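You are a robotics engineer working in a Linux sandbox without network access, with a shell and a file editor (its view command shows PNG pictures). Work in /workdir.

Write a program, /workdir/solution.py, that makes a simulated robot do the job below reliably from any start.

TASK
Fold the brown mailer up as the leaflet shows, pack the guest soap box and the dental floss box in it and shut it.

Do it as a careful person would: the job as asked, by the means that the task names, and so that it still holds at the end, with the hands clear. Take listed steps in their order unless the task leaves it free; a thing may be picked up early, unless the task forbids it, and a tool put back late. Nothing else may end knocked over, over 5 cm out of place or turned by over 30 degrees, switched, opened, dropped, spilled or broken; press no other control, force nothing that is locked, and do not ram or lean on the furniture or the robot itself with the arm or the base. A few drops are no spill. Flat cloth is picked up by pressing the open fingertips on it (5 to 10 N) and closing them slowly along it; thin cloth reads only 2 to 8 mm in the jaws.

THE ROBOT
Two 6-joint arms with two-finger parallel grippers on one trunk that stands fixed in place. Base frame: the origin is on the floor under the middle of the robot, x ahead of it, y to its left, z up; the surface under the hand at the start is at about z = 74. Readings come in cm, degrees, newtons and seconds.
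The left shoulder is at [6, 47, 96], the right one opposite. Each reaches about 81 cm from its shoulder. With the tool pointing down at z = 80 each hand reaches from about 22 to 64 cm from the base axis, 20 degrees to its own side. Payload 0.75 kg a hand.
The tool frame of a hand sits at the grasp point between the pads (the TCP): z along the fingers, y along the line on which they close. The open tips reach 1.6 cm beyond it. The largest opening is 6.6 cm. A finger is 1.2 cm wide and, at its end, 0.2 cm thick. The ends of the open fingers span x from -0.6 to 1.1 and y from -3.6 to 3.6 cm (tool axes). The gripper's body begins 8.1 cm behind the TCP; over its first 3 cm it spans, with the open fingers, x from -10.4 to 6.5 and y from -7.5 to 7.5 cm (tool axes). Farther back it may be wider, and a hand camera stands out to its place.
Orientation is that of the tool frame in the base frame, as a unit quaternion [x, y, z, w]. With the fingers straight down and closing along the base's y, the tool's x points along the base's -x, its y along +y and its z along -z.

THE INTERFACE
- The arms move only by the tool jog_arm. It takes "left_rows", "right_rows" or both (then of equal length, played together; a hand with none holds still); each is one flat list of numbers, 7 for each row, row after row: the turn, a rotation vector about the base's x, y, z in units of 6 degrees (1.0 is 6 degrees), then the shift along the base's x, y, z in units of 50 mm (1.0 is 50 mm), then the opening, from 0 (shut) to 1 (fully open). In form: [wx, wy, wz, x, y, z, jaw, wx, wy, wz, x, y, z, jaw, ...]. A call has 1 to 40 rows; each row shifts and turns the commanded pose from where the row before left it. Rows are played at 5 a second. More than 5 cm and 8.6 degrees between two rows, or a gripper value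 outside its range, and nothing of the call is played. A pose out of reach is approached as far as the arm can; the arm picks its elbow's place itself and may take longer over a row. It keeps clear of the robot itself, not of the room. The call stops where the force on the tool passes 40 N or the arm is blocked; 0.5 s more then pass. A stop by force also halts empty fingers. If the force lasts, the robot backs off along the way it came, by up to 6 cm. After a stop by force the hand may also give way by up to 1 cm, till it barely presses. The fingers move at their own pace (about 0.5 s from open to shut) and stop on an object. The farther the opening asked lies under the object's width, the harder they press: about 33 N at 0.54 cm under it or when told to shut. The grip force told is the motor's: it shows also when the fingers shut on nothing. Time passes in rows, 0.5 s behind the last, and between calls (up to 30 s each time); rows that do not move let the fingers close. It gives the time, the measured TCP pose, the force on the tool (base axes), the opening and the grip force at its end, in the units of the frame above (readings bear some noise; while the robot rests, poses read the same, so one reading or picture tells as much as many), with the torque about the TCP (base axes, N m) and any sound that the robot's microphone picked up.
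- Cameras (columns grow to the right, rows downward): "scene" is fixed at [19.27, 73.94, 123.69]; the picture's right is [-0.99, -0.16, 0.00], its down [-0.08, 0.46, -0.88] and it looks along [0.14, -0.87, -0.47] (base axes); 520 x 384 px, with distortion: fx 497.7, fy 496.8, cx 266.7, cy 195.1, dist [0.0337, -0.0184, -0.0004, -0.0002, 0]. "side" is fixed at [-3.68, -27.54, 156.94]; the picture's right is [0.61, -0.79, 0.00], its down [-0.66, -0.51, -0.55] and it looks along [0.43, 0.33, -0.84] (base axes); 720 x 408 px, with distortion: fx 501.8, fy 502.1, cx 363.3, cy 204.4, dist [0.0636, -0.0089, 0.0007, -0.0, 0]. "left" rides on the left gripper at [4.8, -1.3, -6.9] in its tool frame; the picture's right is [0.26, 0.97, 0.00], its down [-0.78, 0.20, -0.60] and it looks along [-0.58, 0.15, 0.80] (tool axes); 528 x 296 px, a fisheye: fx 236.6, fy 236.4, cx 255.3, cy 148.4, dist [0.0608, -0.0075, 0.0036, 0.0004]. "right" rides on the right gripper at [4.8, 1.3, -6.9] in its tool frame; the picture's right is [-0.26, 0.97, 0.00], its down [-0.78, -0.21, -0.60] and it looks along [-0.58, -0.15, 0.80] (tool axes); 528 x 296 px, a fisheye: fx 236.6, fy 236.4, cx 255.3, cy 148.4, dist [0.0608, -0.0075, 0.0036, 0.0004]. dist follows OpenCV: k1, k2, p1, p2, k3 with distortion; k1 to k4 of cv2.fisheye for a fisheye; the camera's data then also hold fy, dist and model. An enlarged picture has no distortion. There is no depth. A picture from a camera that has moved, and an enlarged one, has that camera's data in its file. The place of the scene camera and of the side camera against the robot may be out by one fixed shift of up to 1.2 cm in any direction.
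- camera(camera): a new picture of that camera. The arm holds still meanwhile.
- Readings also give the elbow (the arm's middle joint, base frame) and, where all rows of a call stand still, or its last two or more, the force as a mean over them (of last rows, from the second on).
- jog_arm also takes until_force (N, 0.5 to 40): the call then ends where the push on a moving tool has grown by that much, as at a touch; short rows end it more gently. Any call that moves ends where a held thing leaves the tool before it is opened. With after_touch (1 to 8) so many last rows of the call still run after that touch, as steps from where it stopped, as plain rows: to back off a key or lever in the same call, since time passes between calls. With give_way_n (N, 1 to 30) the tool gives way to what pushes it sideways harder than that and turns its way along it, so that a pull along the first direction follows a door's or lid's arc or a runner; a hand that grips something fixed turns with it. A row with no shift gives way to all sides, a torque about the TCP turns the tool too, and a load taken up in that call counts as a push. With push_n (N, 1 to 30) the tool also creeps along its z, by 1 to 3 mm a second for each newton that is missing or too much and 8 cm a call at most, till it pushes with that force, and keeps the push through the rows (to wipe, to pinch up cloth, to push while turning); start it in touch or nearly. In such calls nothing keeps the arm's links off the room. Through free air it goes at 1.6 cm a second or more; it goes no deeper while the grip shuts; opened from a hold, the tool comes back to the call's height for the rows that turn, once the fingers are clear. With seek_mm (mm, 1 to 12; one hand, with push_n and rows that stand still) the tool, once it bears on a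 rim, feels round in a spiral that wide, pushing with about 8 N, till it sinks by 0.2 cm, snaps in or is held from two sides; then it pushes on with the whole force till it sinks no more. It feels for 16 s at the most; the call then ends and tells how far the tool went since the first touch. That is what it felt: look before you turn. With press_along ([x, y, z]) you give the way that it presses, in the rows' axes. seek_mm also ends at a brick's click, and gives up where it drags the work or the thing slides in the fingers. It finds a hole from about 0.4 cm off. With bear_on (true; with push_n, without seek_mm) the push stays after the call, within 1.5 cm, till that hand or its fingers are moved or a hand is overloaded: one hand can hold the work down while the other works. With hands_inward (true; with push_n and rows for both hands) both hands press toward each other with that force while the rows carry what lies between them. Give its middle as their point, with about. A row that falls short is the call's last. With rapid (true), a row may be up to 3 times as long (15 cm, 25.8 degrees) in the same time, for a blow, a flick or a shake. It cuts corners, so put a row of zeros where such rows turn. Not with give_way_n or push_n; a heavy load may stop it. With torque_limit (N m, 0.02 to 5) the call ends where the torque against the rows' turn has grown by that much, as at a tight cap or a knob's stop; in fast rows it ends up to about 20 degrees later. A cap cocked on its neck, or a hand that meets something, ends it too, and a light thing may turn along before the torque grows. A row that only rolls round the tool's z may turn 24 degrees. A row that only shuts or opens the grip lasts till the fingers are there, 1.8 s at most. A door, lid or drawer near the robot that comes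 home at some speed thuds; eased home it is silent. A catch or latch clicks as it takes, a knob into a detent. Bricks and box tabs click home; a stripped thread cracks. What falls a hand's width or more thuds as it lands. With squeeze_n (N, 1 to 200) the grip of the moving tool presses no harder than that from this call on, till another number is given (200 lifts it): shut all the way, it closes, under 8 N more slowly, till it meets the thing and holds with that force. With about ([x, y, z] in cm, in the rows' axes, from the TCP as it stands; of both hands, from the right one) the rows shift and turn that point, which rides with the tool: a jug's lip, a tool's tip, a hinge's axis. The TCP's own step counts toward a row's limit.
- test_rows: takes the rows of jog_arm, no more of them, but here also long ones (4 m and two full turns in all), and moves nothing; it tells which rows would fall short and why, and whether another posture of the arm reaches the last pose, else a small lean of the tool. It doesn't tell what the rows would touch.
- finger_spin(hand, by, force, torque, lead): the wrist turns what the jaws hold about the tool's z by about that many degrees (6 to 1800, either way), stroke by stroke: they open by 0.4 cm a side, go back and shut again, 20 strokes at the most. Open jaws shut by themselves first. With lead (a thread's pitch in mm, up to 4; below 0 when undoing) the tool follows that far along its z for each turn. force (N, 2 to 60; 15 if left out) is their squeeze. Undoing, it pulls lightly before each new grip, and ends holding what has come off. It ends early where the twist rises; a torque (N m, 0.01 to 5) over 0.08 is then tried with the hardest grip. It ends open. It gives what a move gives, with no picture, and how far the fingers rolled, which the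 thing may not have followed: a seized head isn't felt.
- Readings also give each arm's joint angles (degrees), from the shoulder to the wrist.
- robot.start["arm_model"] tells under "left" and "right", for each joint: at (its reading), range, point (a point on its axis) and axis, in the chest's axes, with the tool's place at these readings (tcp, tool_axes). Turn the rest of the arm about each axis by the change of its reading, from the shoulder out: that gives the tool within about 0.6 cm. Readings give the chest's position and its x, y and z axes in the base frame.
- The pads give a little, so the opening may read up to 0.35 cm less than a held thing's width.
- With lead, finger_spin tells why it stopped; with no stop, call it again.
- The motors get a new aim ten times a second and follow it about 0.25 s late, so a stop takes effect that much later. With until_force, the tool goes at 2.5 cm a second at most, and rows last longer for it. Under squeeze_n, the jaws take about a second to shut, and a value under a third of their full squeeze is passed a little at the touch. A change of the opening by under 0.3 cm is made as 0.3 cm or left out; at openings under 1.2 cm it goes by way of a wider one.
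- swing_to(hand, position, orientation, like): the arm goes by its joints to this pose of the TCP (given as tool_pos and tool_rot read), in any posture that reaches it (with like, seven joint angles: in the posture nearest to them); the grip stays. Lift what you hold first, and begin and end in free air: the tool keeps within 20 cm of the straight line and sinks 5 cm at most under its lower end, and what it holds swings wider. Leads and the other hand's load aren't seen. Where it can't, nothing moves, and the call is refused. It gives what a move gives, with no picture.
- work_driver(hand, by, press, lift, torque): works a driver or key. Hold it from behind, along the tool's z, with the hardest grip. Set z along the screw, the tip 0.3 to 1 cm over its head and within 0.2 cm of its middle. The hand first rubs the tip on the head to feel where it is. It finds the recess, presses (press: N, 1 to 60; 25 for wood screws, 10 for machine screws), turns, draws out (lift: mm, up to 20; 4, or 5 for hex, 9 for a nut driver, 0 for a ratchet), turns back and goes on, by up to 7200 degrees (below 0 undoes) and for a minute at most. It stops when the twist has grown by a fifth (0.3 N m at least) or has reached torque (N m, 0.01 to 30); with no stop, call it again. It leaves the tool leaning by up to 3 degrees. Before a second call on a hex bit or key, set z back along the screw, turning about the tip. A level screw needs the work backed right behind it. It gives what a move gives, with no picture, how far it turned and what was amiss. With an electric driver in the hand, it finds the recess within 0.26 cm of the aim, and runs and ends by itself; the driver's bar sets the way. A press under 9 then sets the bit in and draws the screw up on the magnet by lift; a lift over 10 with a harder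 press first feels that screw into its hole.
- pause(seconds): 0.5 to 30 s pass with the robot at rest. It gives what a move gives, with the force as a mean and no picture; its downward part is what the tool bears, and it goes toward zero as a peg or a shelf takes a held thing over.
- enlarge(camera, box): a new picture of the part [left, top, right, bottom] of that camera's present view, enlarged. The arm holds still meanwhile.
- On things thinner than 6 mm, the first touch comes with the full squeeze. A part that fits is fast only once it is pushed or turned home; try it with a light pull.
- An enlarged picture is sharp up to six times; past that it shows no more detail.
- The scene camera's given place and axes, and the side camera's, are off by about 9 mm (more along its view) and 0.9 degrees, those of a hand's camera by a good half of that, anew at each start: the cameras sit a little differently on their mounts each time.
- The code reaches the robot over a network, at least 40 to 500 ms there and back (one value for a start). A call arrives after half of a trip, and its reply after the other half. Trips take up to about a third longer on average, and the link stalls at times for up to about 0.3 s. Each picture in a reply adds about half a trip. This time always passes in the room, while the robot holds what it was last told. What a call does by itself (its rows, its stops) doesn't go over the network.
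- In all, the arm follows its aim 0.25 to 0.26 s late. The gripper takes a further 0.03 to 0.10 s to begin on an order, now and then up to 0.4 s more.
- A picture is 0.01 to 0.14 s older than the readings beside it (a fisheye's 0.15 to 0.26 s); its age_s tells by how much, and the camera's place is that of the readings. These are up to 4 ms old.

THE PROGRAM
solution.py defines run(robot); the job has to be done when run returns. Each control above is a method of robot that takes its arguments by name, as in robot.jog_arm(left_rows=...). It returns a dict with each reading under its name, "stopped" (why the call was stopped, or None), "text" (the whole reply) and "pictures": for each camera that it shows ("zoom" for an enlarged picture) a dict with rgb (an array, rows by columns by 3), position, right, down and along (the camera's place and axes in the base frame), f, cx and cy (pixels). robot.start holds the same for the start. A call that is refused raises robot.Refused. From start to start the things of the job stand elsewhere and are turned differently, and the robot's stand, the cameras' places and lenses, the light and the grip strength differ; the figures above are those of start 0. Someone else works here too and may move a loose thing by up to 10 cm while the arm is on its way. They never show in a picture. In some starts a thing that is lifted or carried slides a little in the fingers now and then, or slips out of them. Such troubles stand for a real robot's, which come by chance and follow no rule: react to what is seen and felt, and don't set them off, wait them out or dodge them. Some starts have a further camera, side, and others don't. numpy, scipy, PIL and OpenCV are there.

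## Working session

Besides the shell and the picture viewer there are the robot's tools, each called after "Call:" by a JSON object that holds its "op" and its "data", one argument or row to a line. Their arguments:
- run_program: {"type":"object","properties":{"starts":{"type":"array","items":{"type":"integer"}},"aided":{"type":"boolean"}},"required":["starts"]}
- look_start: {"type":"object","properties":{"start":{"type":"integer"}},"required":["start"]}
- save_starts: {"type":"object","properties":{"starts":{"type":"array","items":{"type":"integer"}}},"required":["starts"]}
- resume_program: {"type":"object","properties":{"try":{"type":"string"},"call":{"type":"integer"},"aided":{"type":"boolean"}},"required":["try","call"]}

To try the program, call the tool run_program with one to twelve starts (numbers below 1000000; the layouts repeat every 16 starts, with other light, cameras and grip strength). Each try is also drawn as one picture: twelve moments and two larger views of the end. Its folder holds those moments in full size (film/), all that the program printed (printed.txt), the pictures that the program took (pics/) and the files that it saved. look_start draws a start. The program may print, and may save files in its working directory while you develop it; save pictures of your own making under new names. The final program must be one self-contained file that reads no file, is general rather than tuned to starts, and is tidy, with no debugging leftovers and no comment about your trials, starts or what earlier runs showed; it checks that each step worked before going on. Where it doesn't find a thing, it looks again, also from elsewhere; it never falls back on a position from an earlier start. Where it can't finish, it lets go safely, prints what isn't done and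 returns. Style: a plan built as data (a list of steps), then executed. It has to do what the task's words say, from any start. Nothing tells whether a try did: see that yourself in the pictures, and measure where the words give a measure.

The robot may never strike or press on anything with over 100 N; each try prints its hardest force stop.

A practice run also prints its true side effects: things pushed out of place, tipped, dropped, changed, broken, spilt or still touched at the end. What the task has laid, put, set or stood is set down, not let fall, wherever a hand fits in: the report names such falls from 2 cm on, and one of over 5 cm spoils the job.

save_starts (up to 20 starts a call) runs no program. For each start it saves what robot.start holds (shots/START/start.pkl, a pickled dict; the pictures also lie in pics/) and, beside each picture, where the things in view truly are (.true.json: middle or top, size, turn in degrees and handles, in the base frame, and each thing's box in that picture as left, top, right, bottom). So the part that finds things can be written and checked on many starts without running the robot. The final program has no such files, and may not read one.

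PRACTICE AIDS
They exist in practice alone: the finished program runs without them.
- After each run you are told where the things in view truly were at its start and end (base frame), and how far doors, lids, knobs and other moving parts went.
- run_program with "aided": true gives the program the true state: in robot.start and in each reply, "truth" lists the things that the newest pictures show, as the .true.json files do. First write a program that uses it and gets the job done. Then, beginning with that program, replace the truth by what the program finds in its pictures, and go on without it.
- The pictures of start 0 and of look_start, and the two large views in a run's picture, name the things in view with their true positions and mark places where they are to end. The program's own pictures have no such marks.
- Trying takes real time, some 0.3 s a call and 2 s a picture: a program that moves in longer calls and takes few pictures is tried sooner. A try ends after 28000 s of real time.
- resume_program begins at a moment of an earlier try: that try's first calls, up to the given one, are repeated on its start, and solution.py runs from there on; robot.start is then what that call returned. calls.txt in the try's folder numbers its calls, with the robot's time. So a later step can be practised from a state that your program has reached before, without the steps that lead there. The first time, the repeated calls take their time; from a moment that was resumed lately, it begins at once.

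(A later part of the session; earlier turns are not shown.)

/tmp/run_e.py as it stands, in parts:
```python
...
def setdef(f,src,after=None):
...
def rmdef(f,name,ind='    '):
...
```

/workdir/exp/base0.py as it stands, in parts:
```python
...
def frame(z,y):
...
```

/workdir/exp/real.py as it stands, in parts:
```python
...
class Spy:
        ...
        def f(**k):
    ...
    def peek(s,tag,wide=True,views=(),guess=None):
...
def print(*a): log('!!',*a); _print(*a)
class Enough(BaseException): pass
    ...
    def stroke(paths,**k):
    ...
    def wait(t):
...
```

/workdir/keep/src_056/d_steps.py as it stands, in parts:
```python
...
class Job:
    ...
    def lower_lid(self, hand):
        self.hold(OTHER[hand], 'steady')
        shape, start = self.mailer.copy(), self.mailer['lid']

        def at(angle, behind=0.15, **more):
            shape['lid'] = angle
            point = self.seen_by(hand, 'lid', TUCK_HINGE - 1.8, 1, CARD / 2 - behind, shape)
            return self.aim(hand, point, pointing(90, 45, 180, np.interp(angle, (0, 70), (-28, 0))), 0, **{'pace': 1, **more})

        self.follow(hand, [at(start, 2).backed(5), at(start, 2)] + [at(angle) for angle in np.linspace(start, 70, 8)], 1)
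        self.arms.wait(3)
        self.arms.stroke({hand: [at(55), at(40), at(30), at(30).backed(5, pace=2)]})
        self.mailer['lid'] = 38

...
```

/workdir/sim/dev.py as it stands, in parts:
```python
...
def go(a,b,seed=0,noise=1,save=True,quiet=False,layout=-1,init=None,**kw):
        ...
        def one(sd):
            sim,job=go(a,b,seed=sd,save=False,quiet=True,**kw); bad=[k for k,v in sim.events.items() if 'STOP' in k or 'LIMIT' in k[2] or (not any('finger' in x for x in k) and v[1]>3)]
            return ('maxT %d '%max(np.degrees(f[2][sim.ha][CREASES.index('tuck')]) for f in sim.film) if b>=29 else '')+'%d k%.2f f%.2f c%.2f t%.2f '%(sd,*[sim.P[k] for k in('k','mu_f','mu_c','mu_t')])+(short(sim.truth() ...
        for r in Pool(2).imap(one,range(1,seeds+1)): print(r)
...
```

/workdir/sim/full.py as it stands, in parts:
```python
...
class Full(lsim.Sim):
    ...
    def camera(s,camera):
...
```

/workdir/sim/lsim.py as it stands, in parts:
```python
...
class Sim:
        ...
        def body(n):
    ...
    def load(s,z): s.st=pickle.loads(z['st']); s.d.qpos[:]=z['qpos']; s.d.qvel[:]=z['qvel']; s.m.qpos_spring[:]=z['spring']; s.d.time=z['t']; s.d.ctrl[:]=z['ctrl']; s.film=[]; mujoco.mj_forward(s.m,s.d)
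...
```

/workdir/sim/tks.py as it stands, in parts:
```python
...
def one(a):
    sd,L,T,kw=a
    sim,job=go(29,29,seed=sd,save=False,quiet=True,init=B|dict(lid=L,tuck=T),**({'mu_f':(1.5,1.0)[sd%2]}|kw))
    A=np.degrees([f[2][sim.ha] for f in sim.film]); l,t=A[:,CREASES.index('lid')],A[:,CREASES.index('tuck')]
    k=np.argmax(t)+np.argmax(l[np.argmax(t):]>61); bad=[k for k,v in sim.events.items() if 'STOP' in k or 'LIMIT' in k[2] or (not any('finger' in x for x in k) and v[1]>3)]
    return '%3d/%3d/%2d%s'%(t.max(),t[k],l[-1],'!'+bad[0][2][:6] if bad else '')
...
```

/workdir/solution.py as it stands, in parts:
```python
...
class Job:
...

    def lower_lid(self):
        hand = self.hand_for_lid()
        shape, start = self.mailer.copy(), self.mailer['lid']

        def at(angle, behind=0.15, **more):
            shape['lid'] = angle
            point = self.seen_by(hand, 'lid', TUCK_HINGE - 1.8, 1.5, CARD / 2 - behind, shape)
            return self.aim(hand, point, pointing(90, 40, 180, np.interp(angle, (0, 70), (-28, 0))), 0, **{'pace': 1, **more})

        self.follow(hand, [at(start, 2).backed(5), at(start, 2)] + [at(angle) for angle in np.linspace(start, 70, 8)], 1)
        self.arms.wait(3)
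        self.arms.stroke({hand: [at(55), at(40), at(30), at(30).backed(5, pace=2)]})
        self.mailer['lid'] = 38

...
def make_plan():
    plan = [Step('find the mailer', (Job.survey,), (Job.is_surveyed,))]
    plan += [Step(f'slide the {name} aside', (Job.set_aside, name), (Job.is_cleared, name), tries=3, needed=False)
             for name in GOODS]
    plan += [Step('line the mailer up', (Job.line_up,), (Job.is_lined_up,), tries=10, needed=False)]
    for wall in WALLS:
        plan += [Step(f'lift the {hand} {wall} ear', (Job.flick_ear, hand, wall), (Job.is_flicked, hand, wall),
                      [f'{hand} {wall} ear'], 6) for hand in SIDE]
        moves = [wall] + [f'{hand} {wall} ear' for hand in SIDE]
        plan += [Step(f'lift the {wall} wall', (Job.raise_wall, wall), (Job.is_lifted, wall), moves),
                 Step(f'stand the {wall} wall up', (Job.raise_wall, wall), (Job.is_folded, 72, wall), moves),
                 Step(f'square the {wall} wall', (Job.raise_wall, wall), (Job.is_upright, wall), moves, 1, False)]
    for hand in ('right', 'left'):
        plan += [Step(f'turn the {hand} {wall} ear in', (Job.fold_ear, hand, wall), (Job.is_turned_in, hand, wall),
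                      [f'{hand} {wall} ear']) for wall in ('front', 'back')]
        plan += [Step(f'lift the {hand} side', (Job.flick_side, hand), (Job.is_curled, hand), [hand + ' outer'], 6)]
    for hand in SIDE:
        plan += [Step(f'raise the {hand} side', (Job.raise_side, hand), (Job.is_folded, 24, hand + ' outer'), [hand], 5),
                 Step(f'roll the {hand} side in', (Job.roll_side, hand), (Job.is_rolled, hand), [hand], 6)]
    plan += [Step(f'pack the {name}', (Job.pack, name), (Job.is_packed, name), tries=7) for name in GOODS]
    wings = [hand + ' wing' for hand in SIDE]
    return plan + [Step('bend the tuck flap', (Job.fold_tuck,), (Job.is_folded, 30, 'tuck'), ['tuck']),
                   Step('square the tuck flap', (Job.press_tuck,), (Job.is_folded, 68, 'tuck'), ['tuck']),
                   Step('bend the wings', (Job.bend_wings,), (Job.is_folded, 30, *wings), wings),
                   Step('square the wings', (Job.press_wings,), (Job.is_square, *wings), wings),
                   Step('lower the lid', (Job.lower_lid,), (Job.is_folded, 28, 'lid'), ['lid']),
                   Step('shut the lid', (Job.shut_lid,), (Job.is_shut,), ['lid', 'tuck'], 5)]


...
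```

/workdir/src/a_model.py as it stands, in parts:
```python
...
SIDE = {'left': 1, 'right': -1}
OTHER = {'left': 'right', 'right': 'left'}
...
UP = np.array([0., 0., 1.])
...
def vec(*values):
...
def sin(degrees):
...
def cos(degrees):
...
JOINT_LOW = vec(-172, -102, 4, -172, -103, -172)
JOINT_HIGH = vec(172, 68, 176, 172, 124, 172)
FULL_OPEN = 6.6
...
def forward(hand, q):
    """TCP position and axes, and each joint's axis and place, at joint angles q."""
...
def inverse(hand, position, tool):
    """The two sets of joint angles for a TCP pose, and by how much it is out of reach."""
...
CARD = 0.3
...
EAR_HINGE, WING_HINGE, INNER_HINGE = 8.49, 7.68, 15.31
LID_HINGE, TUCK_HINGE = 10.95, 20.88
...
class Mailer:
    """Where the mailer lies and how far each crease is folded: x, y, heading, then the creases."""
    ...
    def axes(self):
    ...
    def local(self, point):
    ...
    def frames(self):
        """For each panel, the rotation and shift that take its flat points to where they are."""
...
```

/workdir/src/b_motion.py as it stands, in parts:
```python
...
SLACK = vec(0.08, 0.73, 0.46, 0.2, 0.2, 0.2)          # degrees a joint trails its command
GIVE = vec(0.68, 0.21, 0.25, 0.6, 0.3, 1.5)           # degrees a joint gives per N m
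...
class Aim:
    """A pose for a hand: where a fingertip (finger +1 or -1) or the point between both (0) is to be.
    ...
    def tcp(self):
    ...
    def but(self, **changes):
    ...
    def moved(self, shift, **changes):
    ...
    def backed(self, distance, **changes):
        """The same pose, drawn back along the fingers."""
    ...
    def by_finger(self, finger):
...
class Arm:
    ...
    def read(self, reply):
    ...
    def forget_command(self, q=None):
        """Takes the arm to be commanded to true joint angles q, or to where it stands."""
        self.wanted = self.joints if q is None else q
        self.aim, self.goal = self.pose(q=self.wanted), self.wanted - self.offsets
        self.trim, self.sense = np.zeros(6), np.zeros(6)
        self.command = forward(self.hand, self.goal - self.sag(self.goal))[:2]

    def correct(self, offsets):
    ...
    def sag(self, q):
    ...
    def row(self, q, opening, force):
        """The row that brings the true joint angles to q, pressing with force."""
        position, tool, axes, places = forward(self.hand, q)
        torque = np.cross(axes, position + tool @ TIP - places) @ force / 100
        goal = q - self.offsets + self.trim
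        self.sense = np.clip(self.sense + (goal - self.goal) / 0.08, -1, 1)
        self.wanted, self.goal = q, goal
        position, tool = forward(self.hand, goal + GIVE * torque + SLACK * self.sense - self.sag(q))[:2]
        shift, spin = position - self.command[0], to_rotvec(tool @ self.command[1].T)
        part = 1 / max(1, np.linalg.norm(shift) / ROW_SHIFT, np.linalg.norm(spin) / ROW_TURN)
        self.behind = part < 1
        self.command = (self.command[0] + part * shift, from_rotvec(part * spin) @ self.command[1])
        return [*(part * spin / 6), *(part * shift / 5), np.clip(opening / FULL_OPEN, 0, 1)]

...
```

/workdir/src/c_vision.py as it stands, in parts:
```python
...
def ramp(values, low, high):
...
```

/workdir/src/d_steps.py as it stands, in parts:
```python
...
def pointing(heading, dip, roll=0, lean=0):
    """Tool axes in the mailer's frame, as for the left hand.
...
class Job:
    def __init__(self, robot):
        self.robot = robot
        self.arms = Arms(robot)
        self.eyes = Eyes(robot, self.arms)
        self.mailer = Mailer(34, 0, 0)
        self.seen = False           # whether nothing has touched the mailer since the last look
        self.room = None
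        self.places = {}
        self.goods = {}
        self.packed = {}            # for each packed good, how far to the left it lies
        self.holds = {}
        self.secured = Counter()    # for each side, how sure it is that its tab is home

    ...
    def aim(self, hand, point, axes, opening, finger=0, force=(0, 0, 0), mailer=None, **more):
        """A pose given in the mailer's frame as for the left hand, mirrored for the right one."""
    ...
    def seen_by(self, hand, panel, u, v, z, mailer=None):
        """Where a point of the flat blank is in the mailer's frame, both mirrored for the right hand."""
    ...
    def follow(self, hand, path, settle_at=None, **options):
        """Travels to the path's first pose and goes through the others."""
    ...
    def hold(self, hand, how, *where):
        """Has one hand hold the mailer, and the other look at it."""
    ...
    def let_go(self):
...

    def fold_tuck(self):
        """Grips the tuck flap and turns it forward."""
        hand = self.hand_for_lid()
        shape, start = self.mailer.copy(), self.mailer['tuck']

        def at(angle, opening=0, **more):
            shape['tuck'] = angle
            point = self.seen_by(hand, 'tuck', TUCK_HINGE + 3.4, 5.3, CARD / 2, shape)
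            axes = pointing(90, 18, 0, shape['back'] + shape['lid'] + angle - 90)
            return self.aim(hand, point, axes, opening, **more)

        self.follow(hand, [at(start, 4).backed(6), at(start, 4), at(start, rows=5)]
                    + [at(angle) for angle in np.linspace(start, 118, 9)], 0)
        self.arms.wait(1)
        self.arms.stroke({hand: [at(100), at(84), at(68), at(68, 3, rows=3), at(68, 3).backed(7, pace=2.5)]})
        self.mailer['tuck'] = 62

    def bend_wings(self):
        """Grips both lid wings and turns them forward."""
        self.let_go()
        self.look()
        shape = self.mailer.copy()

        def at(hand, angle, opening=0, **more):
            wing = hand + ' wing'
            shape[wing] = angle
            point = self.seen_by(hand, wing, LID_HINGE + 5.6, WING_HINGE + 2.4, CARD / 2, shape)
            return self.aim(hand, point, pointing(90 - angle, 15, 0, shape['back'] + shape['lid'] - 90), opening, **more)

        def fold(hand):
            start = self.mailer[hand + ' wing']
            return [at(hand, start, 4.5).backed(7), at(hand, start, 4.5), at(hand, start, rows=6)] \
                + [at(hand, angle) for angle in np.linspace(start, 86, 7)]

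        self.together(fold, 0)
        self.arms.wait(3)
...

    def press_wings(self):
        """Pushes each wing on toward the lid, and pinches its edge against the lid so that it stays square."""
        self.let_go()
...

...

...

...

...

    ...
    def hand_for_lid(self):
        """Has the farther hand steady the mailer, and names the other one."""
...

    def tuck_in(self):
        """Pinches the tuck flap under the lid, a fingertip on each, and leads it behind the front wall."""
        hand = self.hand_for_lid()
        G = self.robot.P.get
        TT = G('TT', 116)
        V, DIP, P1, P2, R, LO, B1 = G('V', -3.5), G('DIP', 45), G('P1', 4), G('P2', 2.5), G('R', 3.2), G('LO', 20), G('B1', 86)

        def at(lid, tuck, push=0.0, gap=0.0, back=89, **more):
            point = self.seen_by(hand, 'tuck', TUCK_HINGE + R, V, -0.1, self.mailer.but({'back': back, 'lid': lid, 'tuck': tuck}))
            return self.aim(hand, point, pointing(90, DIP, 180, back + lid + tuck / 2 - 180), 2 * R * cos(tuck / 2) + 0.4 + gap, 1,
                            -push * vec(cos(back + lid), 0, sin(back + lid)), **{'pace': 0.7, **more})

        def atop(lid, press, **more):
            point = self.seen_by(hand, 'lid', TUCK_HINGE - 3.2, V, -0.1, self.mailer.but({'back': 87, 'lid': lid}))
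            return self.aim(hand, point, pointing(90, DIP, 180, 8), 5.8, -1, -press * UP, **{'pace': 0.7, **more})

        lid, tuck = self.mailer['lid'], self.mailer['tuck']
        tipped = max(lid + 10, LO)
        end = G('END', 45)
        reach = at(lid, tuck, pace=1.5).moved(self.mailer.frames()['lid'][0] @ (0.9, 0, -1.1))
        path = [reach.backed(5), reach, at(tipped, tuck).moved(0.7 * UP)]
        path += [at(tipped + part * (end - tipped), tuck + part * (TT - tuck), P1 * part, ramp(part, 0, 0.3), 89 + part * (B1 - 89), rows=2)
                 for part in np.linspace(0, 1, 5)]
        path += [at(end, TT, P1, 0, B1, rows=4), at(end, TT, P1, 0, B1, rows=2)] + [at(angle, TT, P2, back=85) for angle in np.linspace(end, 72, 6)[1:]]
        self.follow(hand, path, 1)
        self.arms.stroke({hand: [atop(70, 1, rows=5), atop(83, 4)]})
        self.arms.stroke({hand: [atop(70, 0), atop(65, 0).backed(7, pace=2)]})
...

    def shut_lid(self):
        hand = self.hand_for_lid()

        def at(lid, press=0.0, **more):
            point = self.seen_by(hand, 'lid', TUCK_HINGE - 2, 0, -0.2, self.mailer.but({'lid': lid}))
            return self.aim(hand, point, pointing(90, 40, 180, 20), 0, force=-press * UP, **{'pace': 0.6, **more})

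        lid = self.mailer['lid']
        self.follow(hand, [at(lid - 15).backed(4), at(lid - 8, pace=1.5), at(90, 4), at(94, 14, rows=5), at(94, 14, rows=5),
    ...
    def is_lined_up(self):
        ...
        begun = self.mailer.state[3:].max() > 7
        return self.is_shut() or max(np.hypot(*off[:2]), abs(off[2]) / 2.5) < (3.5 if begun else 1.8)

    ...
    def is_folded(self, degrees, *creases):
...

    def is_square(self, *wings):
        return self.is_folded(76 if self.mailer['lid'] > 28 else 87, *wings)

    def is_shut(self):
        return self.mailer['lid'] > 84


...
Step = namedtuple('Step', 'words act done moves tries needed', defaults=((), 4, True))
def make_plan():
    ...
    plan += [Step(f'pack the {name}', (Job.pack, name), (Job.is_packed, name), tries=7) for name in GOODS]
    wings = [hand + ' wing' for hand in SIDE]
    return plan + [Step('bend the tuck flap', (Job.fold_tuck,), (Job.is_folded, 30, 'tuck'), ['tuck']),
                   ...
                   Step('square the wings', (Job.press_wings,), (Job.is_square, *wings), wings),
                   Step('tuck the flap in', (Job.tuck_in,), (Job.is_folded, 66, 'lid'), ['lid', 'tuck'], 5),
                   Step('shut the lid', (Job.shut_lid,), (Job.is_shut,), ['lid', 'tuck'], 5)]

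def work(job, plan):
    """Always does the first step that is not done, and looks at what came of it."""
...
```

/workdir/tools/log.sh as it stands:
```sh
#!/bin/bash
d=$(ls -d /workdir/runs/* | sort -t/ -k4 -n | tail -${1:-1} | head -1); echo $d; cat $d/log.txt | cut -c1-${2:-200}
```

```bash
cd /workdir && export OMP_NUM_THREADS=1; cat > sim/con.py <<'EOF'
import sys
sys.path.insert(0,'/workdir/sim')
from dev import *
kw={k:eval('dict(%s)'%v if k=='init' else v) for k,v in(x.split('=',1) for x in sys.argv[4:])}
sim,job=go(int(sys.argv[1]),int(sys.argv[2]),save=False,quiet=True,**kw)
d=mujoco.MjData(sim.m)
for T in eval('[%s]'%sys.argv[3]):
    t,tag,q=min(sim.film,key=lambda f:abs(f[0]-T)); d.qpos[:]=q; mujoco.mj_forward(sim.m,d); print(t)
    for c in d.contact:
        n=[sim.m.body(sim.m.geom_bodyid[g]).name for g in c.geom]
        if 'world' not in n: print('  ',n,job.mailer.local(c.pos*100).round(2),c.frame[:3].round(2),'%.3f'%(c.dist*100))
EOF
I="init=back=88,front=88,be=90,fe=90,o=(90,90),t=(90,90),i=(90,90),x=41,w=93"; python3 sim/con.py 29 29 34.2 "$I,lid=36,tuck=58" seed=6 mu_f=1.5 P1=6 P2=4 | head -30
```

```text
34.19999999999583
   ['lid', 'left_finger1'] [-0.2 -3.3  8.6] [ 0.4 -0.   0.9] -0.016
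   ['right top', 'right_finger0'] [-1.1 -8.1  6.1] [0. 0. 1.] -0.022
   ['right_finger1', 'right outer'] [-0.  -8.8  4.6] [ 0.  1. -0.] -0.001
   ['front', 'tuck'] [-5.3  5.1  5. ] [ 1.  -0.   0.1] -0.021
   ['front', 'tuck'] [-5.3  1.3  5. ] [ 1.  -0.   0.1] -0.021
   ['front', 'tuck'] [-5.3 -1.   5. ] [ 1.  -0.   0.1] -0.021
   ['front', 'tuck'] [-5.4 -4.9  5. ] [ 1.  -0.   0.1] -0.021
   ['front', 'tuck'] [-5.3 -1.   5. ] [ 0.4 -0.   0.9] -0.001
   ['front', 'tuck'] [-5.3  1.3  5. ] [ 0.4 -0.   0.9] -0.001
   ['left front ear', 'left outer'] [-0.3  8.8  1.3] [ 0.  1. -0.] -0.000
   ['left front ear', 'left outer'] [-0.6  8.8  4.6] [ 0.  1. -0.] -0.000
   ['left top', 'left front ear'] [-3.1  8.8  5.8] [-0. -0. -1.] -0.008
   ['right front ear', 'right outer'] [-5.2 -8.5  5.8] [-0. -1.  0.] -0.001
   ['right top', 'right front ear'] [-3.3 -8.2  5.8] [-0. -0. -1.] -0.016
   ['left top', 'left back ear'] [3.6 8.7 5.8] [-0. -0. -1.] -0.013
   ['right back ear', 'right outer'] [ 5.4 -8.6  5.8] [-0. -1.  0.] -0.001
   ['right top', 'right back ear'] [ 3.5 -8.3  5.8] [-0. -0. -1.] -0.021
```

```bash
cd /workdir && export OMP_NUM_THREADS=1 && tools/e <<'EOF'
setdef(D,'''    def lower_lid(self):
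        hand = self.hand_for_lid()
        lid = self.mailer['lid']
        self.follow(hand, [self.on_lid(hand, lid, 2).backed(5), self.on_lid(hand, lid, 2)]
                    + [self.on_lid(hand, angle) for angle in np.linspace(lid, 70, 8)], 1)
        self.arms.wait(3)
        path = [self.on_lid(hand, angle) for angle in (55, 40, 30)]
        self.arms.stroke({hand: path + [path[-1].backed(5, pace=2)]})
        self.mailer['lid'] = 38
''',after='hand_for_lid')
setdef(D,'''    def on_lid(self, hand, angle, behind=0.15, **more):
        """The shut fingertips on the outside of the lid, near the tuck flap."""
        point = self.seen_by(hand, 'lid', TUCK_HINGE - 1.8, 0, CARD / 2 - behind, self.mailer.but({'lid': angle}))
        return self.aim(hand, point, pointing(90, 38, 180, np.interp(angle, (0, 70), (-26, 0))), 0, **{'pace': 1, **more})
''',after='hand_for_lid')
setdef(D,'''    def tuck_in(self):
        """Pinches the tuck flap under the lid, near the steadying hand, and leads it behind the front wall."""
        hand = self.hand_for_lid()

        def at(lid, tuck, push=0.0, gap=0.0, **more):
            back = np.interp(push, (0, 3), (self.mailer['back'], 85))
            shape = self.mailer.but({'back': back, 'lid': lid, 'tuck': tuck})
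            return self.aim(hand, self.seen_by(hand, 'tuck', TUCK_HINGE + 3.2, -3.5, -0.1, shape),
                            pointing(90, 40, 180, back + lid + tuck / 2 - 180), 6.4 * cos(tuck / 2) + 0.4 + gap, 1,
                            -push * vec(cos(back + lid), 0, sin(back + lid)), **{'pace': 0.7, **more})

        def atop(lid, press, **more):
            point = self.seen_by(hand, 'lid', TUCK_HINGE - 3.2, -3.5, -0.1, self.mailer.but({'back': 87, 'lid': lid}))
            return self.aim(hand, point, pointing(90, 40, 180, 8), 5.8, -1, -press * UP, **{'pace': 0.7, **more})

        lid, tuck = self.mailer['lid'], self.mailer['tuck']
        tipped = min(lid + 10, 62)
        reach = at(lid, tuck, pace=1.5).moved(self.mailer.frames()['lid'][0] @ (0.9, 0, -1.1))
        bend = [at(tipped + part * (45 - tipped), tuck + part * (115 - tuck), 5 * part, ramp(part, 0, 0.3), rows=2)
                for part in np.linspace(0, 1, 5)]
        self.follow(hand, [reach.backed(5), reach, at(tipped, tuck).moved(0.7 * UP)] + bend + [at(45, 115, 5, rows=6)]
                    + [at(angle, 115, 3) for angle in np.linspace(45, 72, 6)], 1)
        self.arms.stroke({hand: [atop(70, 1, rows=5), atop(83, 4)]})
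        self.arms.stroke({hand: [atop(70, 0), atop(65, 0).backed(9, pace=2)]})
        self.mailer['lid'], self.mailer['tuck'] = 83, 93
''')
setdef(D,'''    def shut_lid(self):
        hand = self.hand_for_lid()
        above, press = self.on_lid(hand, self.mailer['lid'], 1.5), self.on_lid(hand, 93, force=-13 * UP, rows=5)
        self.follow(hand, [above.backed(5), above, self.on_lid(hand, 90, force=-3 * UP, pace=0.6), press, press,
                           self.on_lid(hand, 80, rows=3), self.on_lid(hand, 80).backed(5, pace=2)], 1)
        self.mailer['lid'] = self.mailer['tuck'] = 90
        self.let_go()
''')
sub(D,'''                   Step('tuck the flap in',''','''                   Step('lower the lid', (Job.lower_lid,), (Job.is_folded, 28, 'lid'), ['lid']),
                   Step('tuck the flap in',''')
sub('/workdir/sim/tks.py','go(29,29','go(30,30')
sub('/workdir/sim/tk.py','go(29,29','go(30,30')
EOF
cat tools/margins.py | cut -c1-260
```

```text
import sys
sys.path.insert(0,'/workdir/sim')
A=sys.argv[1:]; sys.argv=['x']
exec(open('/workdir/sim/dev.py').read().split("if __name__")[0])
# dry run of each step's strokes: joint margins, reach, singularity
class Dry:
    Refused=Refused
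    def __init__(s,sim): s.r=sim.read(); s.start=s.r
    def __getattr__(s,n): return lambda **k:s.r
sim=Sim(-1,0,0)
def check(i,init,pos):
    job=Job(Dry(sim)); job.mailer=Mailer(*pos); job.places={'blank':vec(*pos[:2],0),'box':vec(41 if pos[0]<37 else pos[0],pos[1],0)}
    for n,v in init.items():
        for nn in([n] if n in AB else ['l'+n,'r'+n]): job.mailer[AB[nn]]=v
    job.secured=Counter({h:1 for h in SIDE if job.mailer[h+' outer']>80})
    job.look=lambda *a:job.stand_by(*[h for h in SIDE if h not in job.holds]); job.arms.settle=lambda *a,**k:0; job.arms.take=lambda r:0
    job.stand_by(*SIDE); W={}
    def play(tracks,**k):
        for h,t in tracks.items():
            for q,o,f in t:
                for j in range(6): m=min(q[j]-JOINT_LOW[j],JOINT_HIGH[j]-q[j]); W[h[0]+'q%d'%(j+1)]=min(W.get(h[0]+'q%d'%(j+1),99),m)
                W[h[0]+'sing']=min(W.get(h[0]+'sing',99),abs(q[4])-9); W[h[0]+'jump']=min(W.get(h[0]+'jump',99),40-np.abs(q-job.arms[h].wanted).max())
                W[h[0]+'reach']=min(W.get(h[0]+'reach',99),3*(LONGEST_REACH-np.linalg.norm(forward(h,q)[3][3]-shoulder(h)))); job.arms[h].wanted=q
    job.arms.play=play; st=PLAN[i]; st.act[0](job,*st.act[1:]); return {k:round(v) for k,v in W.items() if v<(1 if 'sing' in k else 3)}
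T=dict(back=86,front=86,be=90,fe=90,o=90,t=90,i=90)
cases=[(4,{}),(5,{}),(6,dict(be=16)),(7,dict(back=30,be=22)),(8,dict(back=79,be=-10)),(9,dict(back=85)),(10,dict(back=85)),(11,dict(back=85,fe=16)),(12,dict(back=85,front=30,fe=22))]+[(i,dict(back=85,front=85,be=-10,fe=-10)) for i in range(14,20)]+[(20,dict(ba
for i,init in cases:
    if A and str(i) not in A: continue
    x=33 if i<8 else 41; out=[]
    for d in[(0,0,0),(2,2,4),(2,-2,-4),(-2,2,-4),(-2,-2,4),(2,2,-4),(2,-2,4)]:
        w=check(i,init,(x+d[0],d[1],d[2]))
        if w: out.append('%d,%d,%d:'%d+','.join('%s=%d'%kv for kv in w.items()))
    if out: print(i,PLAN[i].words,*out)
```

```bash
cd /workdir && export OMP_NUM_THREADS=1 && grep "^cases" tools/margins.py | cut -c260-900; python3 - <<'EOF'
s=open('tools/margins.py').read()
s=s.replace("for i,init in cases:","cases=[c for c in cases if c[0]<26]+[(26,T),(27,T|dict(tuck=58)),(28,T|dict(tuck=58,w=46)),(29,T|dict(tuck=58,w=95)),(30,T|dict(tuck=58,w=95,lid=33)),(30,T|dict(tuck=58,w=95,lid=50)),(31,T|dict(tuck=95,w=95,lid=75))]\nfor i,init in cases:")
open('tools/margins.py','w').write(s)
EOF
python3 tools/margins.py 26 27 28 29 30 31; python3 sim/tks.py 8 "[(36,58),(55,55)]" "" "noise=1.7"
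```

```text
ack=85,front=85)),(21,dict(back=85,front=85,lo=43)),(21,dict(back=85,front=85,lo=50,lt=55,li=50)),(22,dict(back=85,front=85)),(23,dict(back=85,front=85,ro=43)),(26,T),(27,dict(T,tuck=62,lid=6)),(27,dict(T,tuck=50,lid=45,w=92)),(28,dict(T,tuck=86,lid=6)),(29,dict(T,tuck=86,w=45,lid=6)),(30,dict(T,tuck=86,w=92,lid=3)),(31,dict(T,tuck=86,w=92,lid=37))]
29 lower the lid 2,2,-4:lreach=0 2,-2,4:rreach=0
 L36 T58: 115/114/83  115/114/83  114/112/85  112/111/79  114/113/82  119/119/69  104/101/86  117/117/70
 L55 T55: 113/111/86  107/107/91  116/112/88  110/109/84  104/ 99/86  116/113/87   91/ 86/58  116/114/86
noise=1.7 L36 T58: 116/116/70  118/117/85  112/108/84  112/106/80  106/101/84  119/117/68  111/105/86  122/119/44!right_
noise=1.7 L55 T55: 107/106/84  112/112/92  114/109/88  109/105/86   87/ 87/59  117/115/81  101/100/88  115/112/85
```

```bash
cd /workdir && export OMP_NUM_THREADS=1 && tools/e <<'EOF'
sub(D,"TUCK_HINGE - 1.8, 0, CARD / 2 - behind","TUCK_HINGE - 1.8, 1.5, CARD / 2 - behind")
EOF
cat > exp/x_pinch.py <<'EOF'

_f0=Job.follow
def _follow(self,hand,path,settle_at=None,**o):
    if len(path)==15:
        _f0(self,hand,path[:9],settle_at); self.arms.robot.peek('pinch'); self.arms.robot.camera(camera=hand)
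        self.arms.stroke({hand:path[9:13]}); self.arms.robot.peek('61'); self.arms.stroke({hand:path[13:]}); self.arms.robot.peek('72')
    else: _f0(self,hand,path,settle_at,**o)
Job.follow=_follow
EOF
python3 tools/mk.py 25 99 061_start1 v=fine extra=exp/x_pinch.py
```

```text
resume 061_start1 call 407
```

Call:
{"op": "resume_program", "data": {
  "try": "061_start1",
  "call": 407,
  "aided": true
}}

```text
start 1: the program ran to its end; ended at 906 s after 74 calls; force stops 1, the hardest at 40 N; side effects: none; picture: runs/063_start1/film.png
truly, at the start (base frame, cm): brown mailer middle [32.8, 1.0, 74.1], turned -114.0 degrees; guest soap box middle [45.9, 35.8, 74.9], turned 141.0 degrees; brown mailer inside top [33.2, 0.8, 74.3], turned -114.0 degrees; dental floss box middle [29.4, -27.3, 74.8], turned 27.0 degrees; brown mailer left front ear middle [30.0, 14.0, 74.1], turned to -0.0 degrees (shut 90.0, open 0.0); brown mailer left outer wall middle [37.7, 11.7, 74.1], turned to -0.0 degrees (shut 90.0, open 0.0); brown mailer right wall top middle [26.6, -12.7, 74.1], turned to -0.0 degrees (shut 90.0, open 0.0); brown mailer left wall top middle [39.0, 14.6, 74.1], turned to -0.0 degrees (shut 90.0, open 0.0); brown mailer right inner wall middle [25.3, -15.5, 74.1], turned to -0.0 degrees (shut 90.0, open 0.0); brown mailer right outer wall middle [27.9, -9.7, 74.1], turned to -0.0 degrees (shut 90.0, open 0.0); brown mailer left inner wall middle [40.3, 17.5, 74.1], turned to -0.0 degrees (shut 90.0, open 0.0); brown mailer right front ear middle [21.1, -5.5, 74.1], turned to -0.0 degrees (shut 90.0, open 0.0); brown mailer right back ear middle [35.5, -12.1, 74.1], turned to 0.0 degrees (shut 90.0, open 0.0); brown mailer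 front wall middle [25.5, 4.3, 74.1], turned to 0.0 degrees (shut 90.0, open 0.0); brown mailer left back ear middle [44.4, 7.5, 74.1], turned to 0.0 degrees (shut 90.0, open 0.0); brown mailer right lid wing middle [43.3, -14.6, 74.1], turned to 0.0 degrees (shut 90.0, open 0.0)
truly, at the end (base frame, cm): brown mailer middle [41.1, -3.6, 74.1], turned -104.0 degrees; guest soap box middle [42.3, -1.0, 75.2], turned -16.0 degrees; brown mailer inside top [41.5, -3.7, 74.3], turned -104.0 degrees; dental floss box middle [40.9, -7.0, 75.1], turned 166.0 degrees; brown mailer left wall top middle [43.2, 4.7, 79.9], turned to 93.5 degrees (shut 90.0, open 0.0); brown mailer left outer wall middle [43.3, 5.0, 77.1], turned to 89.5 degrees (shut 90.0, open 0.0); brown mailer left lid wing middle [43.1, 3.8, 77.6], turned to 92.1 degrees (shut 90.0, open 0.0); brown mailer left inner wall middle [43.1, 4.3, 77.1], turned to 85.8 degrees (shut 90.0, open 0.0); brown mailer lid middle [41.2, -3.6, 79.7], turned to 91.5 degrees (shut 90.0, open 0.0); brown mailer right wall top middle [39.0, -11.8, 80.0], turned to 80.4 degrees (shut 90.0, open 0.0); brown mailer front wall middle [36.1, -2.3, 77.0], turned to 89.2 degrees (shut 90.0, open 0.0); brown mailer tuck flap middle [36.4, -2.4, 76.9], turned to 88.1 degrees (shut 90.0, open 0.0); brown mailer right outer wall middle [38.9, -12.2, 77.1], turned to 89.6 degrees (shut 90.0, open 0.0); brown mailer back wall middle [46.1, -4.8, 77.1], turned to 91.2 degrees (shut 90.0, open 0.0); brown mailer right inner wall middle [39.1, -11.5, 77.2], turned to 98.8 degrees (shut 90.0, open 0.0); brown mailer right lid wing middle [39.4, -10.7, 77.6], turned to 98.8 degrees (shut 90.0, open 0.0)
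truly, parts that move: brown mailer left front ear turns from 90 (shut) to 0 (open) degrees: -0 at the start, -0 to 90.1 on the way, 89.4 at the end; brown mailer left outer wall turns from 90 (shut) to 0 (open) degrees: -0 at the start, -0 to 90.5 on the way, 89.5 at the end; brown mailer right wall top turns from 90 (shut) to 0 (open) degrees: -0 at the start, -0 to 80.4 on the way, 80.4 at the end; brown mailer left wall top turns from 90 (shut) to 0 (open) degrees: -0 at the start, -0 to 94.4 on the way, 93.5 at the end; brown mailer right inner wall turns from 90 (shut) to 0 (open) degrees: -0 at the start, -0 to 99 on the way, 98.8 at the end; brown mailer right outer wall turns from 90 (shut) to 0 (open) degrees: -0 at the start, -0 to 89.6 on the way, 89.6 at the end; brown mailer left inner wall turns from 90 (shut) to 0 (open) degrees: -0 at the start, -0 to 89.2 on the way, 85.8 at the end; brown mailer right front ear turns from 90 (shut) to 0 (open) degrees: -0 at the start, -0 to 89.4 on the way, 89.4 at the end
```

```bash
cd /workdir && tools/log.sh 1 220 | grep -v " aim "
```

```text
/workdir/runs/063_start1
      err M 0.2 -0.1 -0.4 | rt=9 ri=-10 share 0.76
      err M 0.3 -0.0 -0.8 | rt=9 ri=-10 share 0.64
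#26 [27] bend wings t791 c425 M 41.2 -0.2 1.2 | front=89 back=88 tuck=58 lbe=89 lfe=89 lw=49 lo=89 lt=89 li=89 rbe=89 rfe=89 rw=48 ro=89 rt=89 ri=89 
      err M 0.3 -0.1 0.5 | lw=7 rt=9 ri=-10 share 0.65
#27 [28] square wings t814 c435 M 41.7 0.4 -0.5 | lw=71 rw=96 UNDONE
      err M 0.3 0.1 -0.7 | rt=9 ri=-10 share 0.70
#28 [28] square wings t838 c445 M 42.1 -2.7 2.3 | back=91 lw=94 rw=102 
      err M 0.3 -0.2 0.8 | rt=9 share 0.72
      err M 0.2 -0.1 0.9 | rt=9 ri=-10 share 0.77
#29 [29] lower lid t873 c464 M 41.4 -3.2 -0.1 | lid=39 tuck=63 lw=90 
   pinch c468 M 41.7 -3.0 2.0 | front=90 back=87 lid=51 tuck=116 lbe=90 lfe=90 lw=92 lo=90 lt=94 li=85 rbe=90 rfe=89 rw=99 ro=90 rt=80 ri=99 
   61 c471 M 41.7 -3.0 2.0 | back=88 lid=63 
   TXT call 472 right hand out of reach, approached as far as the arm can: row 3 (row 3: joint 6 at its end (1 is at the shoulder); short by 0.3 cm and 3.0 degrees)
   STOP call 473 stopped (right hand): the force on the tool passed its limit at 40 N (the readings are from after the stop); the commanded pose is now the measured one
   72 c474 M 40.6 -3.0 -16.0 | back=91 lid=92 tuck=88 lt=94 li=86 
      err M 0.2 -0.1 0.8 | rt=9 ri=-10 share 0.69
#30 [30] tuck flap in t904 c480 M 41.3 -3.7 -13.2 | lid=87 tuck=93 
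LEFT []
```

```bash
cd /workdir && export OMP_NUM_THREADS=1 && python3 - <<'EOF'
import pickle,glob
import numpy as np
np.set_printoptions(precision=0,suppress=True,linewidth=200)
s=pickle.load(open(sorted(glob.glob('shots/*/start.pkl'))[0],'rb'))
m=s['arm_model']['left']
print([j['range'] for j in (m['joints'] if isinstance(m,dict) and 'joints' in m else m)] if 1 else 0)
for f in ('a_model','b_motion','c_vision','d_steps'): exec(open(f'src/{f}.py').read())
for dip in (33,40):
 for pos in [(41,0,0),(41,3,-3),(39,3,0),(43,-3,3)]:
  out=[]
  for L,T in [(38,58),(45,115),(60,115),(72,115)]:
    M=Mailer(*pos).but({'back':85,'lid':L,'tuck':T})
    a=Aim(M.point('tuck',TUCK_HINGE+3.2,-3.5,0),M.axes@pointing(90,dip,180,85+L+T/2-180),4,1)
    sets,short=inverse('left',a.tcp(),a.axes); out.append(str(sets[0][3:])+'%.0f'%short)
  print(dip,pos,*out)
EOF
```

```text
Traceback (most recent call last):
  File "<stdin>", line 6, in <module>
TypeError: string indices must be integers, not 'str'
```

```bash
cd /workdir && export OMP_NUM_THREADS=1 && python3 - <<'EOF'
import pickle,glob,re
import numpy as np
np.set_printoptions(precision=0,suppress=True,linewidth=200)
s=pickle.load(open(sorted(glob.glob('shots/*/start.pkl'))[0],'rb'))
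print(re.findall(r"'range': (\[.*?\])",str(s['arm_model']['left'])))
for f in ('a_model','b_motion','c_vision','d_steps'): exec(open(f'src/{f}.py').read())
for dip in (33,40):
 for pos in [(41,0,0),(41,3,-3),(39,3,0),(43,-3,3)]:
  out=[]
  for L,T in [(38,58),(45,115),(60,115),(72,115)]:
    M=Mailer(*pos).but({'back':85,'lid':L,'tuck':T})
    a=Aim(M.point('tuck',TUCK_HINGE+3.2,-3.5,0),M.axes@pointing(90,dip,180,85+L+T/2-180),4,1)
    sets,short=inverse('left',a.tcp(),a.axes); out.append(str(sets[0][3:])+'%.0f'%short)
  print(dip,pos,*out)
EOF
```

```text
['[[-175.0, 175.0]']
33 (41, 0, 0) [ 74.  57. 101.]0 [90. 34. 56.]0 [118.  28.  18.]0 [144.  30. -16.]0
33 (41, 3, -3) [73. 62. 97.]0 [88. 38. 52.]0 [114.  33.  17.]0 [136.  35. -14.]0
33 (39, 3, 0) [77. 57. 95.]0 [96. 35. 47.]0 [125.  31.   9.]0 [148.  35. -21.]0
33 (43, -3, 3) [ 72.  55. 108.]0 [85. 30. 66.]0 [115.  23.  25.]0 [146.  24. -15.]0
40 (41, 0, 0) [ 63.  61. 111.]0 [72. 30. 74.]0 [106.  19.  31.]0 [151.  20. -20.]0
40 (41, 3, -3) [ 63.  65. 107.]0 [74. 34. 67.]0 [105.  24.  27.]0 [141.  25. -16.]0
40 (39, 3, 0) [ 66.  59. 105.]0 [80. 29. 65.]0 [118.  21.  18.]0 [155.  25. -26.]0
40 (43, -3, 3) [ 61.  60. 119.]0 [64. 28. 87.]0 [94. 14. 46.]0 [154.  14. -20.]0
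```

```bash
cd /workdir && export OMP_NUM_THREADS=1 && python3 - <<'EOF'
import pickle,glob,re
s=pickle.load(open(sorted(glob.glob('shots/*/start.pkl'))[0],'rb'))
print(s['arm_model']['left']['range'],s['arm_model']['right']['range'])
EOF
tools/e <<'EOF'
sub(B,'''        self.command = forward(self.hand, self.goal - self.sag(self.goal))[:2]
''','''        self.command = self.command_for(self.goal - self.sag(self.goal))

    def command_for(self, q):
        return forward(self.hand, np.clip(q, JOINT_LOW - 1.5, JOINT_HIGH + 1.5))[:2]
''')
sub(B,"position, tool = forward(self.hand, goal + GIVE * torque + SLACK * self.sense - self.sag(q))[:2]","position, tool = self.command_for(goal + GIVE * torque + SLACK * self.sense - self.sag(q))")
rmdef(D,'hand_for_lid'); rmdef(D,'bend_wings'); rmdef(D,'press_wings')
for n in('fold_tuck','lower_lid','tuck_in','shut_lid'): sub(D,'def %s(self):'%n,'def %s(self, hand):'%n)
sub(D,"        hand = self.hand_for_lid()\n","        self.hold(OTHER[hand], 'steady')\n",0)
setdef(D,'''    def bend_wing(self, hand):
        """Grips a wing of the lid and turns it forward."""
        self.hold(OTHER[hand], 'steady')
        wing = hand + ' wing'
        start, lean = self.mailer[wing], self.mailer['back'] + self.mailer['lid'] - 90

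        def at(angle, opening=0, **more):
            point = self.seen_by(hand, wing, LID_HINGE + 5.6, WING_HINGE + 2.4, CARD / 2, self.mailer.but({wing: angle}))
            return self.aim(hand, point, pointing(90 - angle, 15, 0, lean), opening, **more)

        self.follow(hand, [at(start, 4.5).backed(7), at(start, 4.5), at(start, rows=6)]
                    + [at(angle) for angle in np.linspace(start, 86, 7)], 0)
        self.arms.wait(3)
        self.arms.stroke({hand: [at(66), at(48), at(48, 4, rows=3), at(48, 4).backed(6, pace=2.5)]})
        self.mailer[wing] = 45
''',after='fold_tuck')
setdef(D,'''    def press_wing(self, hand):
        """Pushes a wing on toward the lid, and pinches its edge against the lid so that it stays square."""
        self.hold(OTHER[hand], 'steady')
        wing = hand + ' wing'
        start, axes = self.mailer[wing], pointing(90, 15, 0, self.mailer['back'] + self.mailer['lid'] - 90)

        def at(angle, behind=0.15, **more):
            out = np.interp(angle, (110, 135), (3.7, 4.9))
            point = self.seen_by(hand, wing, LID_HINGE + 5.6, WING_HINGE + out, CARD / 2 - behind,
                                 self.mailer.but({wing: angle}))
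            opening = out * sin(angle) + CARD + np.interp(angle, (125, 150), (1, 0))
            return self.aim(hand, point, axes, opening, -1, **{'pace': 0.8, **more}).backed(-1.3 * ramp(angle, 130, 150))

        self.follow(hand, [at(start, 1).backed(6), at(start, 1, pace=1.5)]
                    + [at(angle) for angle in np.linspace(start, 165, 12)], 1)
        self.arms.wait(7)
        pinch = at(165).by_finger(SIDE[hand])
        free = pinch.moved(0.5 * SIDE[hand] * pinch.axes[:, 1], opening=FULL_OPEN, rows=8)
        self.arms.stroke({hand: [free, free.but(rows=2), free.backed(11, pace=2)]})
        self.mailer[wing] = 95
''',after='bend_wing')
s=open(D).read(); a=s.index("    wings = [hand + ' wing'"); b=s.index("def work(job")
open(D,'w').write(s[:a]+'''    plan += [Step('bend the tuck flap', (Job.fold_tuck, 'right'), (Job.is_folded, 40, 'tuck'), ['tuck'])]
    for hand in ('right', 'left'):
        wing = hand + ' wing'
        plan += [Step(f'bend the {wing}', (Job.bend_wing, hand), (Job.is_folded, 30, wing), [wing]),
                 Step(f'square the {wing}', (Job.press_wing, hand), (Job.is_square, wing), [wing])]
    return plan + [Step('lower the lid', (Job.lower_lid, 'left'), (Job.is_folded, 28, 'lid'), ['lid']),
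                   Step('tuck the flap in', (Job.tuck_in, 'left'), (Job.is_tucked,), ['lid', 'tuck'], 6),
                   Step('press the lid shut', (Job.shut_lid, 'left'), (Job.is_shut,), ['lid', 'tuck'])]


'''+s[b:])
setdef(D,'''    def is_folded(self, degrees, crease):
        return self.mailer[crease] > degrees or self.is_tucked()
''')
setdef(D,'''    def is_square(self, wing):
        return self.is_folded(76 if self.mailer['lid'] > 28 else 87, wing)
''')
setdef(D,'''    def is_tucked(self):
        return self.mailer['lid'] > 65
''',after='is_square')
setdef(D,'''    def is_shut(self):
        return self.secured['lid'] and self.mailer['lid'] > 84
''')
sub(D,"return self.is_shut() or max(np.hypot","return self.is_tucked() or max(np.hypot")
sub(D,"""        self.mailer['lid'] = self.mailer['tuck'] = 90
""","""        self.mailer['lid'] = self.mailer['tuck'] = 90
        self.secured['lid'] = 1
""")
sub(D,"# for each side, how sure it is that its tab is home","# for each side and the lid, how sure it is that it was pressed home")
s=open('tools/margins.py').read(); a=s.index("cases=[c for c"); b=s.index("for i,init in cases:")
open('tools/margins.py','w').write(s[:a]+"cases=[c for c in cases if c[0]<26]+[(26,T),(27,T|dict(tuck=58)),(28,T|dict(tuck=58,w=46)),(31,T|dict(tuck=58,w=95)),(32,T|dict(tuck=58,w=95,lid=33)),(32,T|dict(tuck=58,w=95,lid=50)),(33,T|dict(tuck=95,w=95,lid=75))]\n"+s[b:])
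sub('/workdir/sim/tks.py','go(30,30','go(32,32')
sub('/workdir/sim/tk.py','go(30,30','go(32,32')
sub('/workdir/sim/dev.py','if b>=29','if b>=32')
EOF
python3 tools/margins.py 26 27 28 31 32 33
I="init=back=88,front=88,be=90,fe=90,o=(90,90),t=(90,90),i=(90,90),x=41"; S="s/[lr][bf]e=[0-9]* //g;s/[lr][oti]=[0-9]* \?//g"
python3 sim/dev.py 26 33 "$I" seed=3 mu_f=1.5 | sed "$S" | cut -c1-250;  python3 sim/dev.py 26 33 "$I" seeds=8 mu_f=1.5 | sed "$S"
```

```text
[[-175.0, 175.0], [-104.0, 70.0], [0.0, 0.0], [2.0, 178.0], [-175.0, 175.0], [-105.0, 126.0], [-175.0, 175.0]] [[-175.0, 175.0], [-104.0, 70.0], [0.0, 0.0], [2.0, 178.0], [-175.0, 175.0], [-105.0, 126.0], [-175.0, 175.0]]
31 lower the lid 2,-2,-4:lq2=3,lreach=0 2,2,-4:lreach=2
32 tuck the flap in -2,-2,4:lq4=-2
32 tuck the flap in -2,-2,4:lq4=-2
26 bend the tuck flap t=37 M 40.7 -0.6 3 | front=88 back=89 tuck=58 
     max  tuck=115 |     L outer/Lf 7N@12; L top/Lf 17N@12; Rf/tuck 44N@23
27 bend the right wing t=56 M 40.2 -1.0 0 | front=88 back=86 tuck=58 rw=44 
     max  rw=85 |     L top/Lf 28N@37; R wing/Rf 56N@41; L outer/Lf 7N@50
28 square the right wing t=77 M 41.1 -0.8 6 | front=88 back=91 tuck=58 rw=90 
     max  rw=160 |     L top/Lf 20N@56; R wing/Rf 26N@60; lid/Rf 16N@62
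29 bend the left wing t=113 M 41.2 -0.2 7 | front=88 back=89 tuck=58 lw=44 rw=89 
     max  lw=85 |     L top/Lf 16N@77; R outer/Rf 25N@88; R top/Rf 21N@88; L wing/Lf 44N@98
30 square the left wing t=135 M 41.6 -0.4 5 | front=88 back=91 tuck=58 lw=90 rw=89 
     max  lw=160 |     R top/Rf 21N@113; L wing/Lf 34N@117; R outer/Rf 16N@119; Lf/lid 25N@120
31 lower the lid t=159 M 41.4 -0.3 6 | front=88 back=91 lid=40 tuck=58 lw=89 rw=89 
     max  lid=75 |     R top/Rf 22N@135; R outer/Rf 13N@135; Lf/lid 2N@142
32 tuck the flap in t=187 M 41.7 -0.3 5 | front=85 back=89 lid=80 tuck=94 lw=89 rw=89 
     max  tuck=116 |     R top/Rf 19N@160; R outer/Rf 12N@160; Lf/tuck 6N@170; Lf/lid 8N@171
33 press the lid shut t=200 M 41.4 -0.6 4 | front=86 back=91 lid=92 tuck=87 lw=89 rw=89 
     max   |     R top/Rf 18N@187; R outer/Rf 2N@187; Lf/lid 11N@194
maxT 118 1 k1.51 f1.50 c0.60 t0.54 M 42.0 -1.3 -8 | front=87 back=91 lid=92 tuck=87 lw=91 rw=91 31/left/LIMIT9
maxT 115 2 k1.36 f1.50 c0.83 t0.35 M 41.2 -0.2 -4 | front=86 back=91 lid=91 tuck=88 lw=95 rw=95 
maxT 116 3 k1.25 f1.50 c0.83 t0.46 M 41.4 -0.6 4 | front=86 back=91 lid=92 tuck=87 lw=89 rw=89 
maxT 116 4 k1.77 f1.50 c0.89 t0.35 M 42.1 -0.0 2 | front=86 back=91 lid=91 tuck=88 lw=95 rw=95 
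maxT 114 5 k1.68 f1.50 c0.73 t0.39 M 40.6 -0.3 -3 | front=85 back=91 lid=92 tuck=87 lw=89 rw=88 
maxT 116 6 k1.52 f1.50 c0.68 t0.41 M 43.0 -0.2 4 | front=87 back=91 lid=90 tuck=89 lw=99 rw=99 
maxT 116 7 k1.58 f1.50 c0.82 t0.38 M 41.4 -0.9 -5 | front=88 back=91 lid=92 tuck=87 lw=91 rw=91 
maxT 117 8 k1.40 f1.50 c0.66 t0.50 M 40.3 -1.5 8 | front=85 back=91 lid=91 tuck=88 lw=98 rw=98 32/left/LIMIT3
```

```bash
cd /workdir && export OMP_NUM_THREADS=1; sed -n 78,112p sim/lsim.py | cut -c1-260
```

```text
        for h in SIDE:
            H=st['hist'][h]; H.append(np.r_[st['q'][h],st['jaw'][h]]); a=H.pop(0)
            st['lag'][h]+=(a[:6]-st['lag'][h])*0.3; st['back'][h]=np.clip(st['back'][h],st['lag'][h]-s.play,st['lag'][h]+s.play)
            c=s.ca[h]; d.ctrl[c:c+6]=np.radians(st['back'][h]+s.off[h]+s.sag(h))
            st['grip'][h]+=np.clip(a[6]*0.033-(0.002 if a[6]<0.01 else 0)-st['grip'][h],-.0013,.0013); d.ctrl[c+6]=st['grip'][h]; m.actuator_forcerange[c+6]=(-2*min(33,st['sq'][h]),66)
        mujoco.mj_step(m,d,10)
        q=d.qpos[s.ha]; r=m.qpos_spring[s.ha]; g=np.where(q>=0,1,-1); th=s.P['set1']*(np.abs(q)-0.17)*1.08; r=r*g
        r=np.maximum(r,np.minimum(th,0.85*th)); m.qpos_spring[s.ha]=g*np.minimum(r+np.maximum(0,th-r)*0.02/3.5,np.abs(q)+0.135)
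        st['most']=np.maximum(st.get('most',0),np.abs(q)); m.jnt_stiffness[s.hj]=s.k0*np.interp(st['most'],(0.25,0.5,0.9),(3.2,1.5,1))
        q=np.degrees(q)
        for h in SIDE:
            i=[CREASES.index(f'{h} {n}') for n in ('outer','top','inner')]
            if h not in s.latched and q[i[0]]>83 and q[i[1]]>81 and q[i[1:]].sum()>178: s.latched+=(h,); s.said+='heard: click\n'
            if h in s.latched: s.m.qpos_spring[s.ha[i]]=np.pi/2; s.m.jnt_stiffness[s.hj[i]]=s.k0[i]*20
        n=int(round(d.time/0.02))
        if n%10==0: s.film.append((d.time,s.tag,d.qpos.copy()))
        if 'con' in s.P and s.P['con'][0]<=d.time<=s.P['con'][1] and n%s.P['con'][2]==0:
            f=np.zeros(6); out={}; b0=d.body('bottom'); ab=lambda n:''.join(w[0] for w in n.split()) if ' ' in n else n.replace('left_','L').replace('right_','R').replace('inger','')
            for i,c in enumerate(d.contact):
                mujoco.mj_contactForce(m,d,i,f); k='/'.join(sorted(ab(m.body(m.geom_bodyid[g]).name) for g in c.geom)); e=out.setdefault(k,[0,0]); e[0]+=f[0]; e[1]=e[1]+f[0]*(c.pos-b0.xpos)@b0.xmat.reshape(3,3)*100
            print('%.1f'%d.time,*['%s=%.0f'%(ab(c),q[CREASES.index(c)]) for c in CREASES if ab(c) in s.P['con'][3].split()],*['%s %.0f(%.1f %.1f %.1f)'%(k,F,*p/F) for k,(F,p) in out.items() if F>1.5 and not any(x in k for x in s.P['con'][4].split())])
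        if n%5==0:
            f=np.zeros(6); B=m.geom_bodyid[d.contact.geom]
            for i in np.nonzero((B>2).any(1)&(B<19).any(1)&((B>2)&(B<19)).any(1))[0]:
                a,b=m.body(B[i,0]).name,m.body(B[i,1]).name; mujoco.mj_contactForce(m,d,i,f)
                k=(s.tag,)+tuple(sorted((a.rstrip('01'),b.rstrip('01')))); e=s.events.setdefault(k,[d.time,0]); e[1]=max(e[1],f[0])
    def wait(s,t):
        for _ in range(int(round(t/0.02))): s.tick()
    def joints(s,h): return np.degrees(s.d.qpos[s.qa[h]:s.qa[h]+6])-s.off[h]
    def wrench(s,h):
        q=s.joints(h); p,R,ax,pt=forward(h,q); a=s.qa[h]; tau=-s.d.actuator_force[s.ca[h]:s.ca[h]+6]+s.m.dof_damping[a:a+6]*s.d.qvel[a:a+6]
        Jt=np.c_[np.cross(ax,(p-pt)/100),ax*0.1]; w=np.linalg.solve(Jt.T@Jt+1e-4*np.eye(6),Jt.T@tau); return w[:3],w[3:]*0.1
    def read(s,stopped=None):
        r=dict(clock=s.d.time,stopped=stopped,text=s.said,pictures={}); s.said=''
        for h in SIDE:
```

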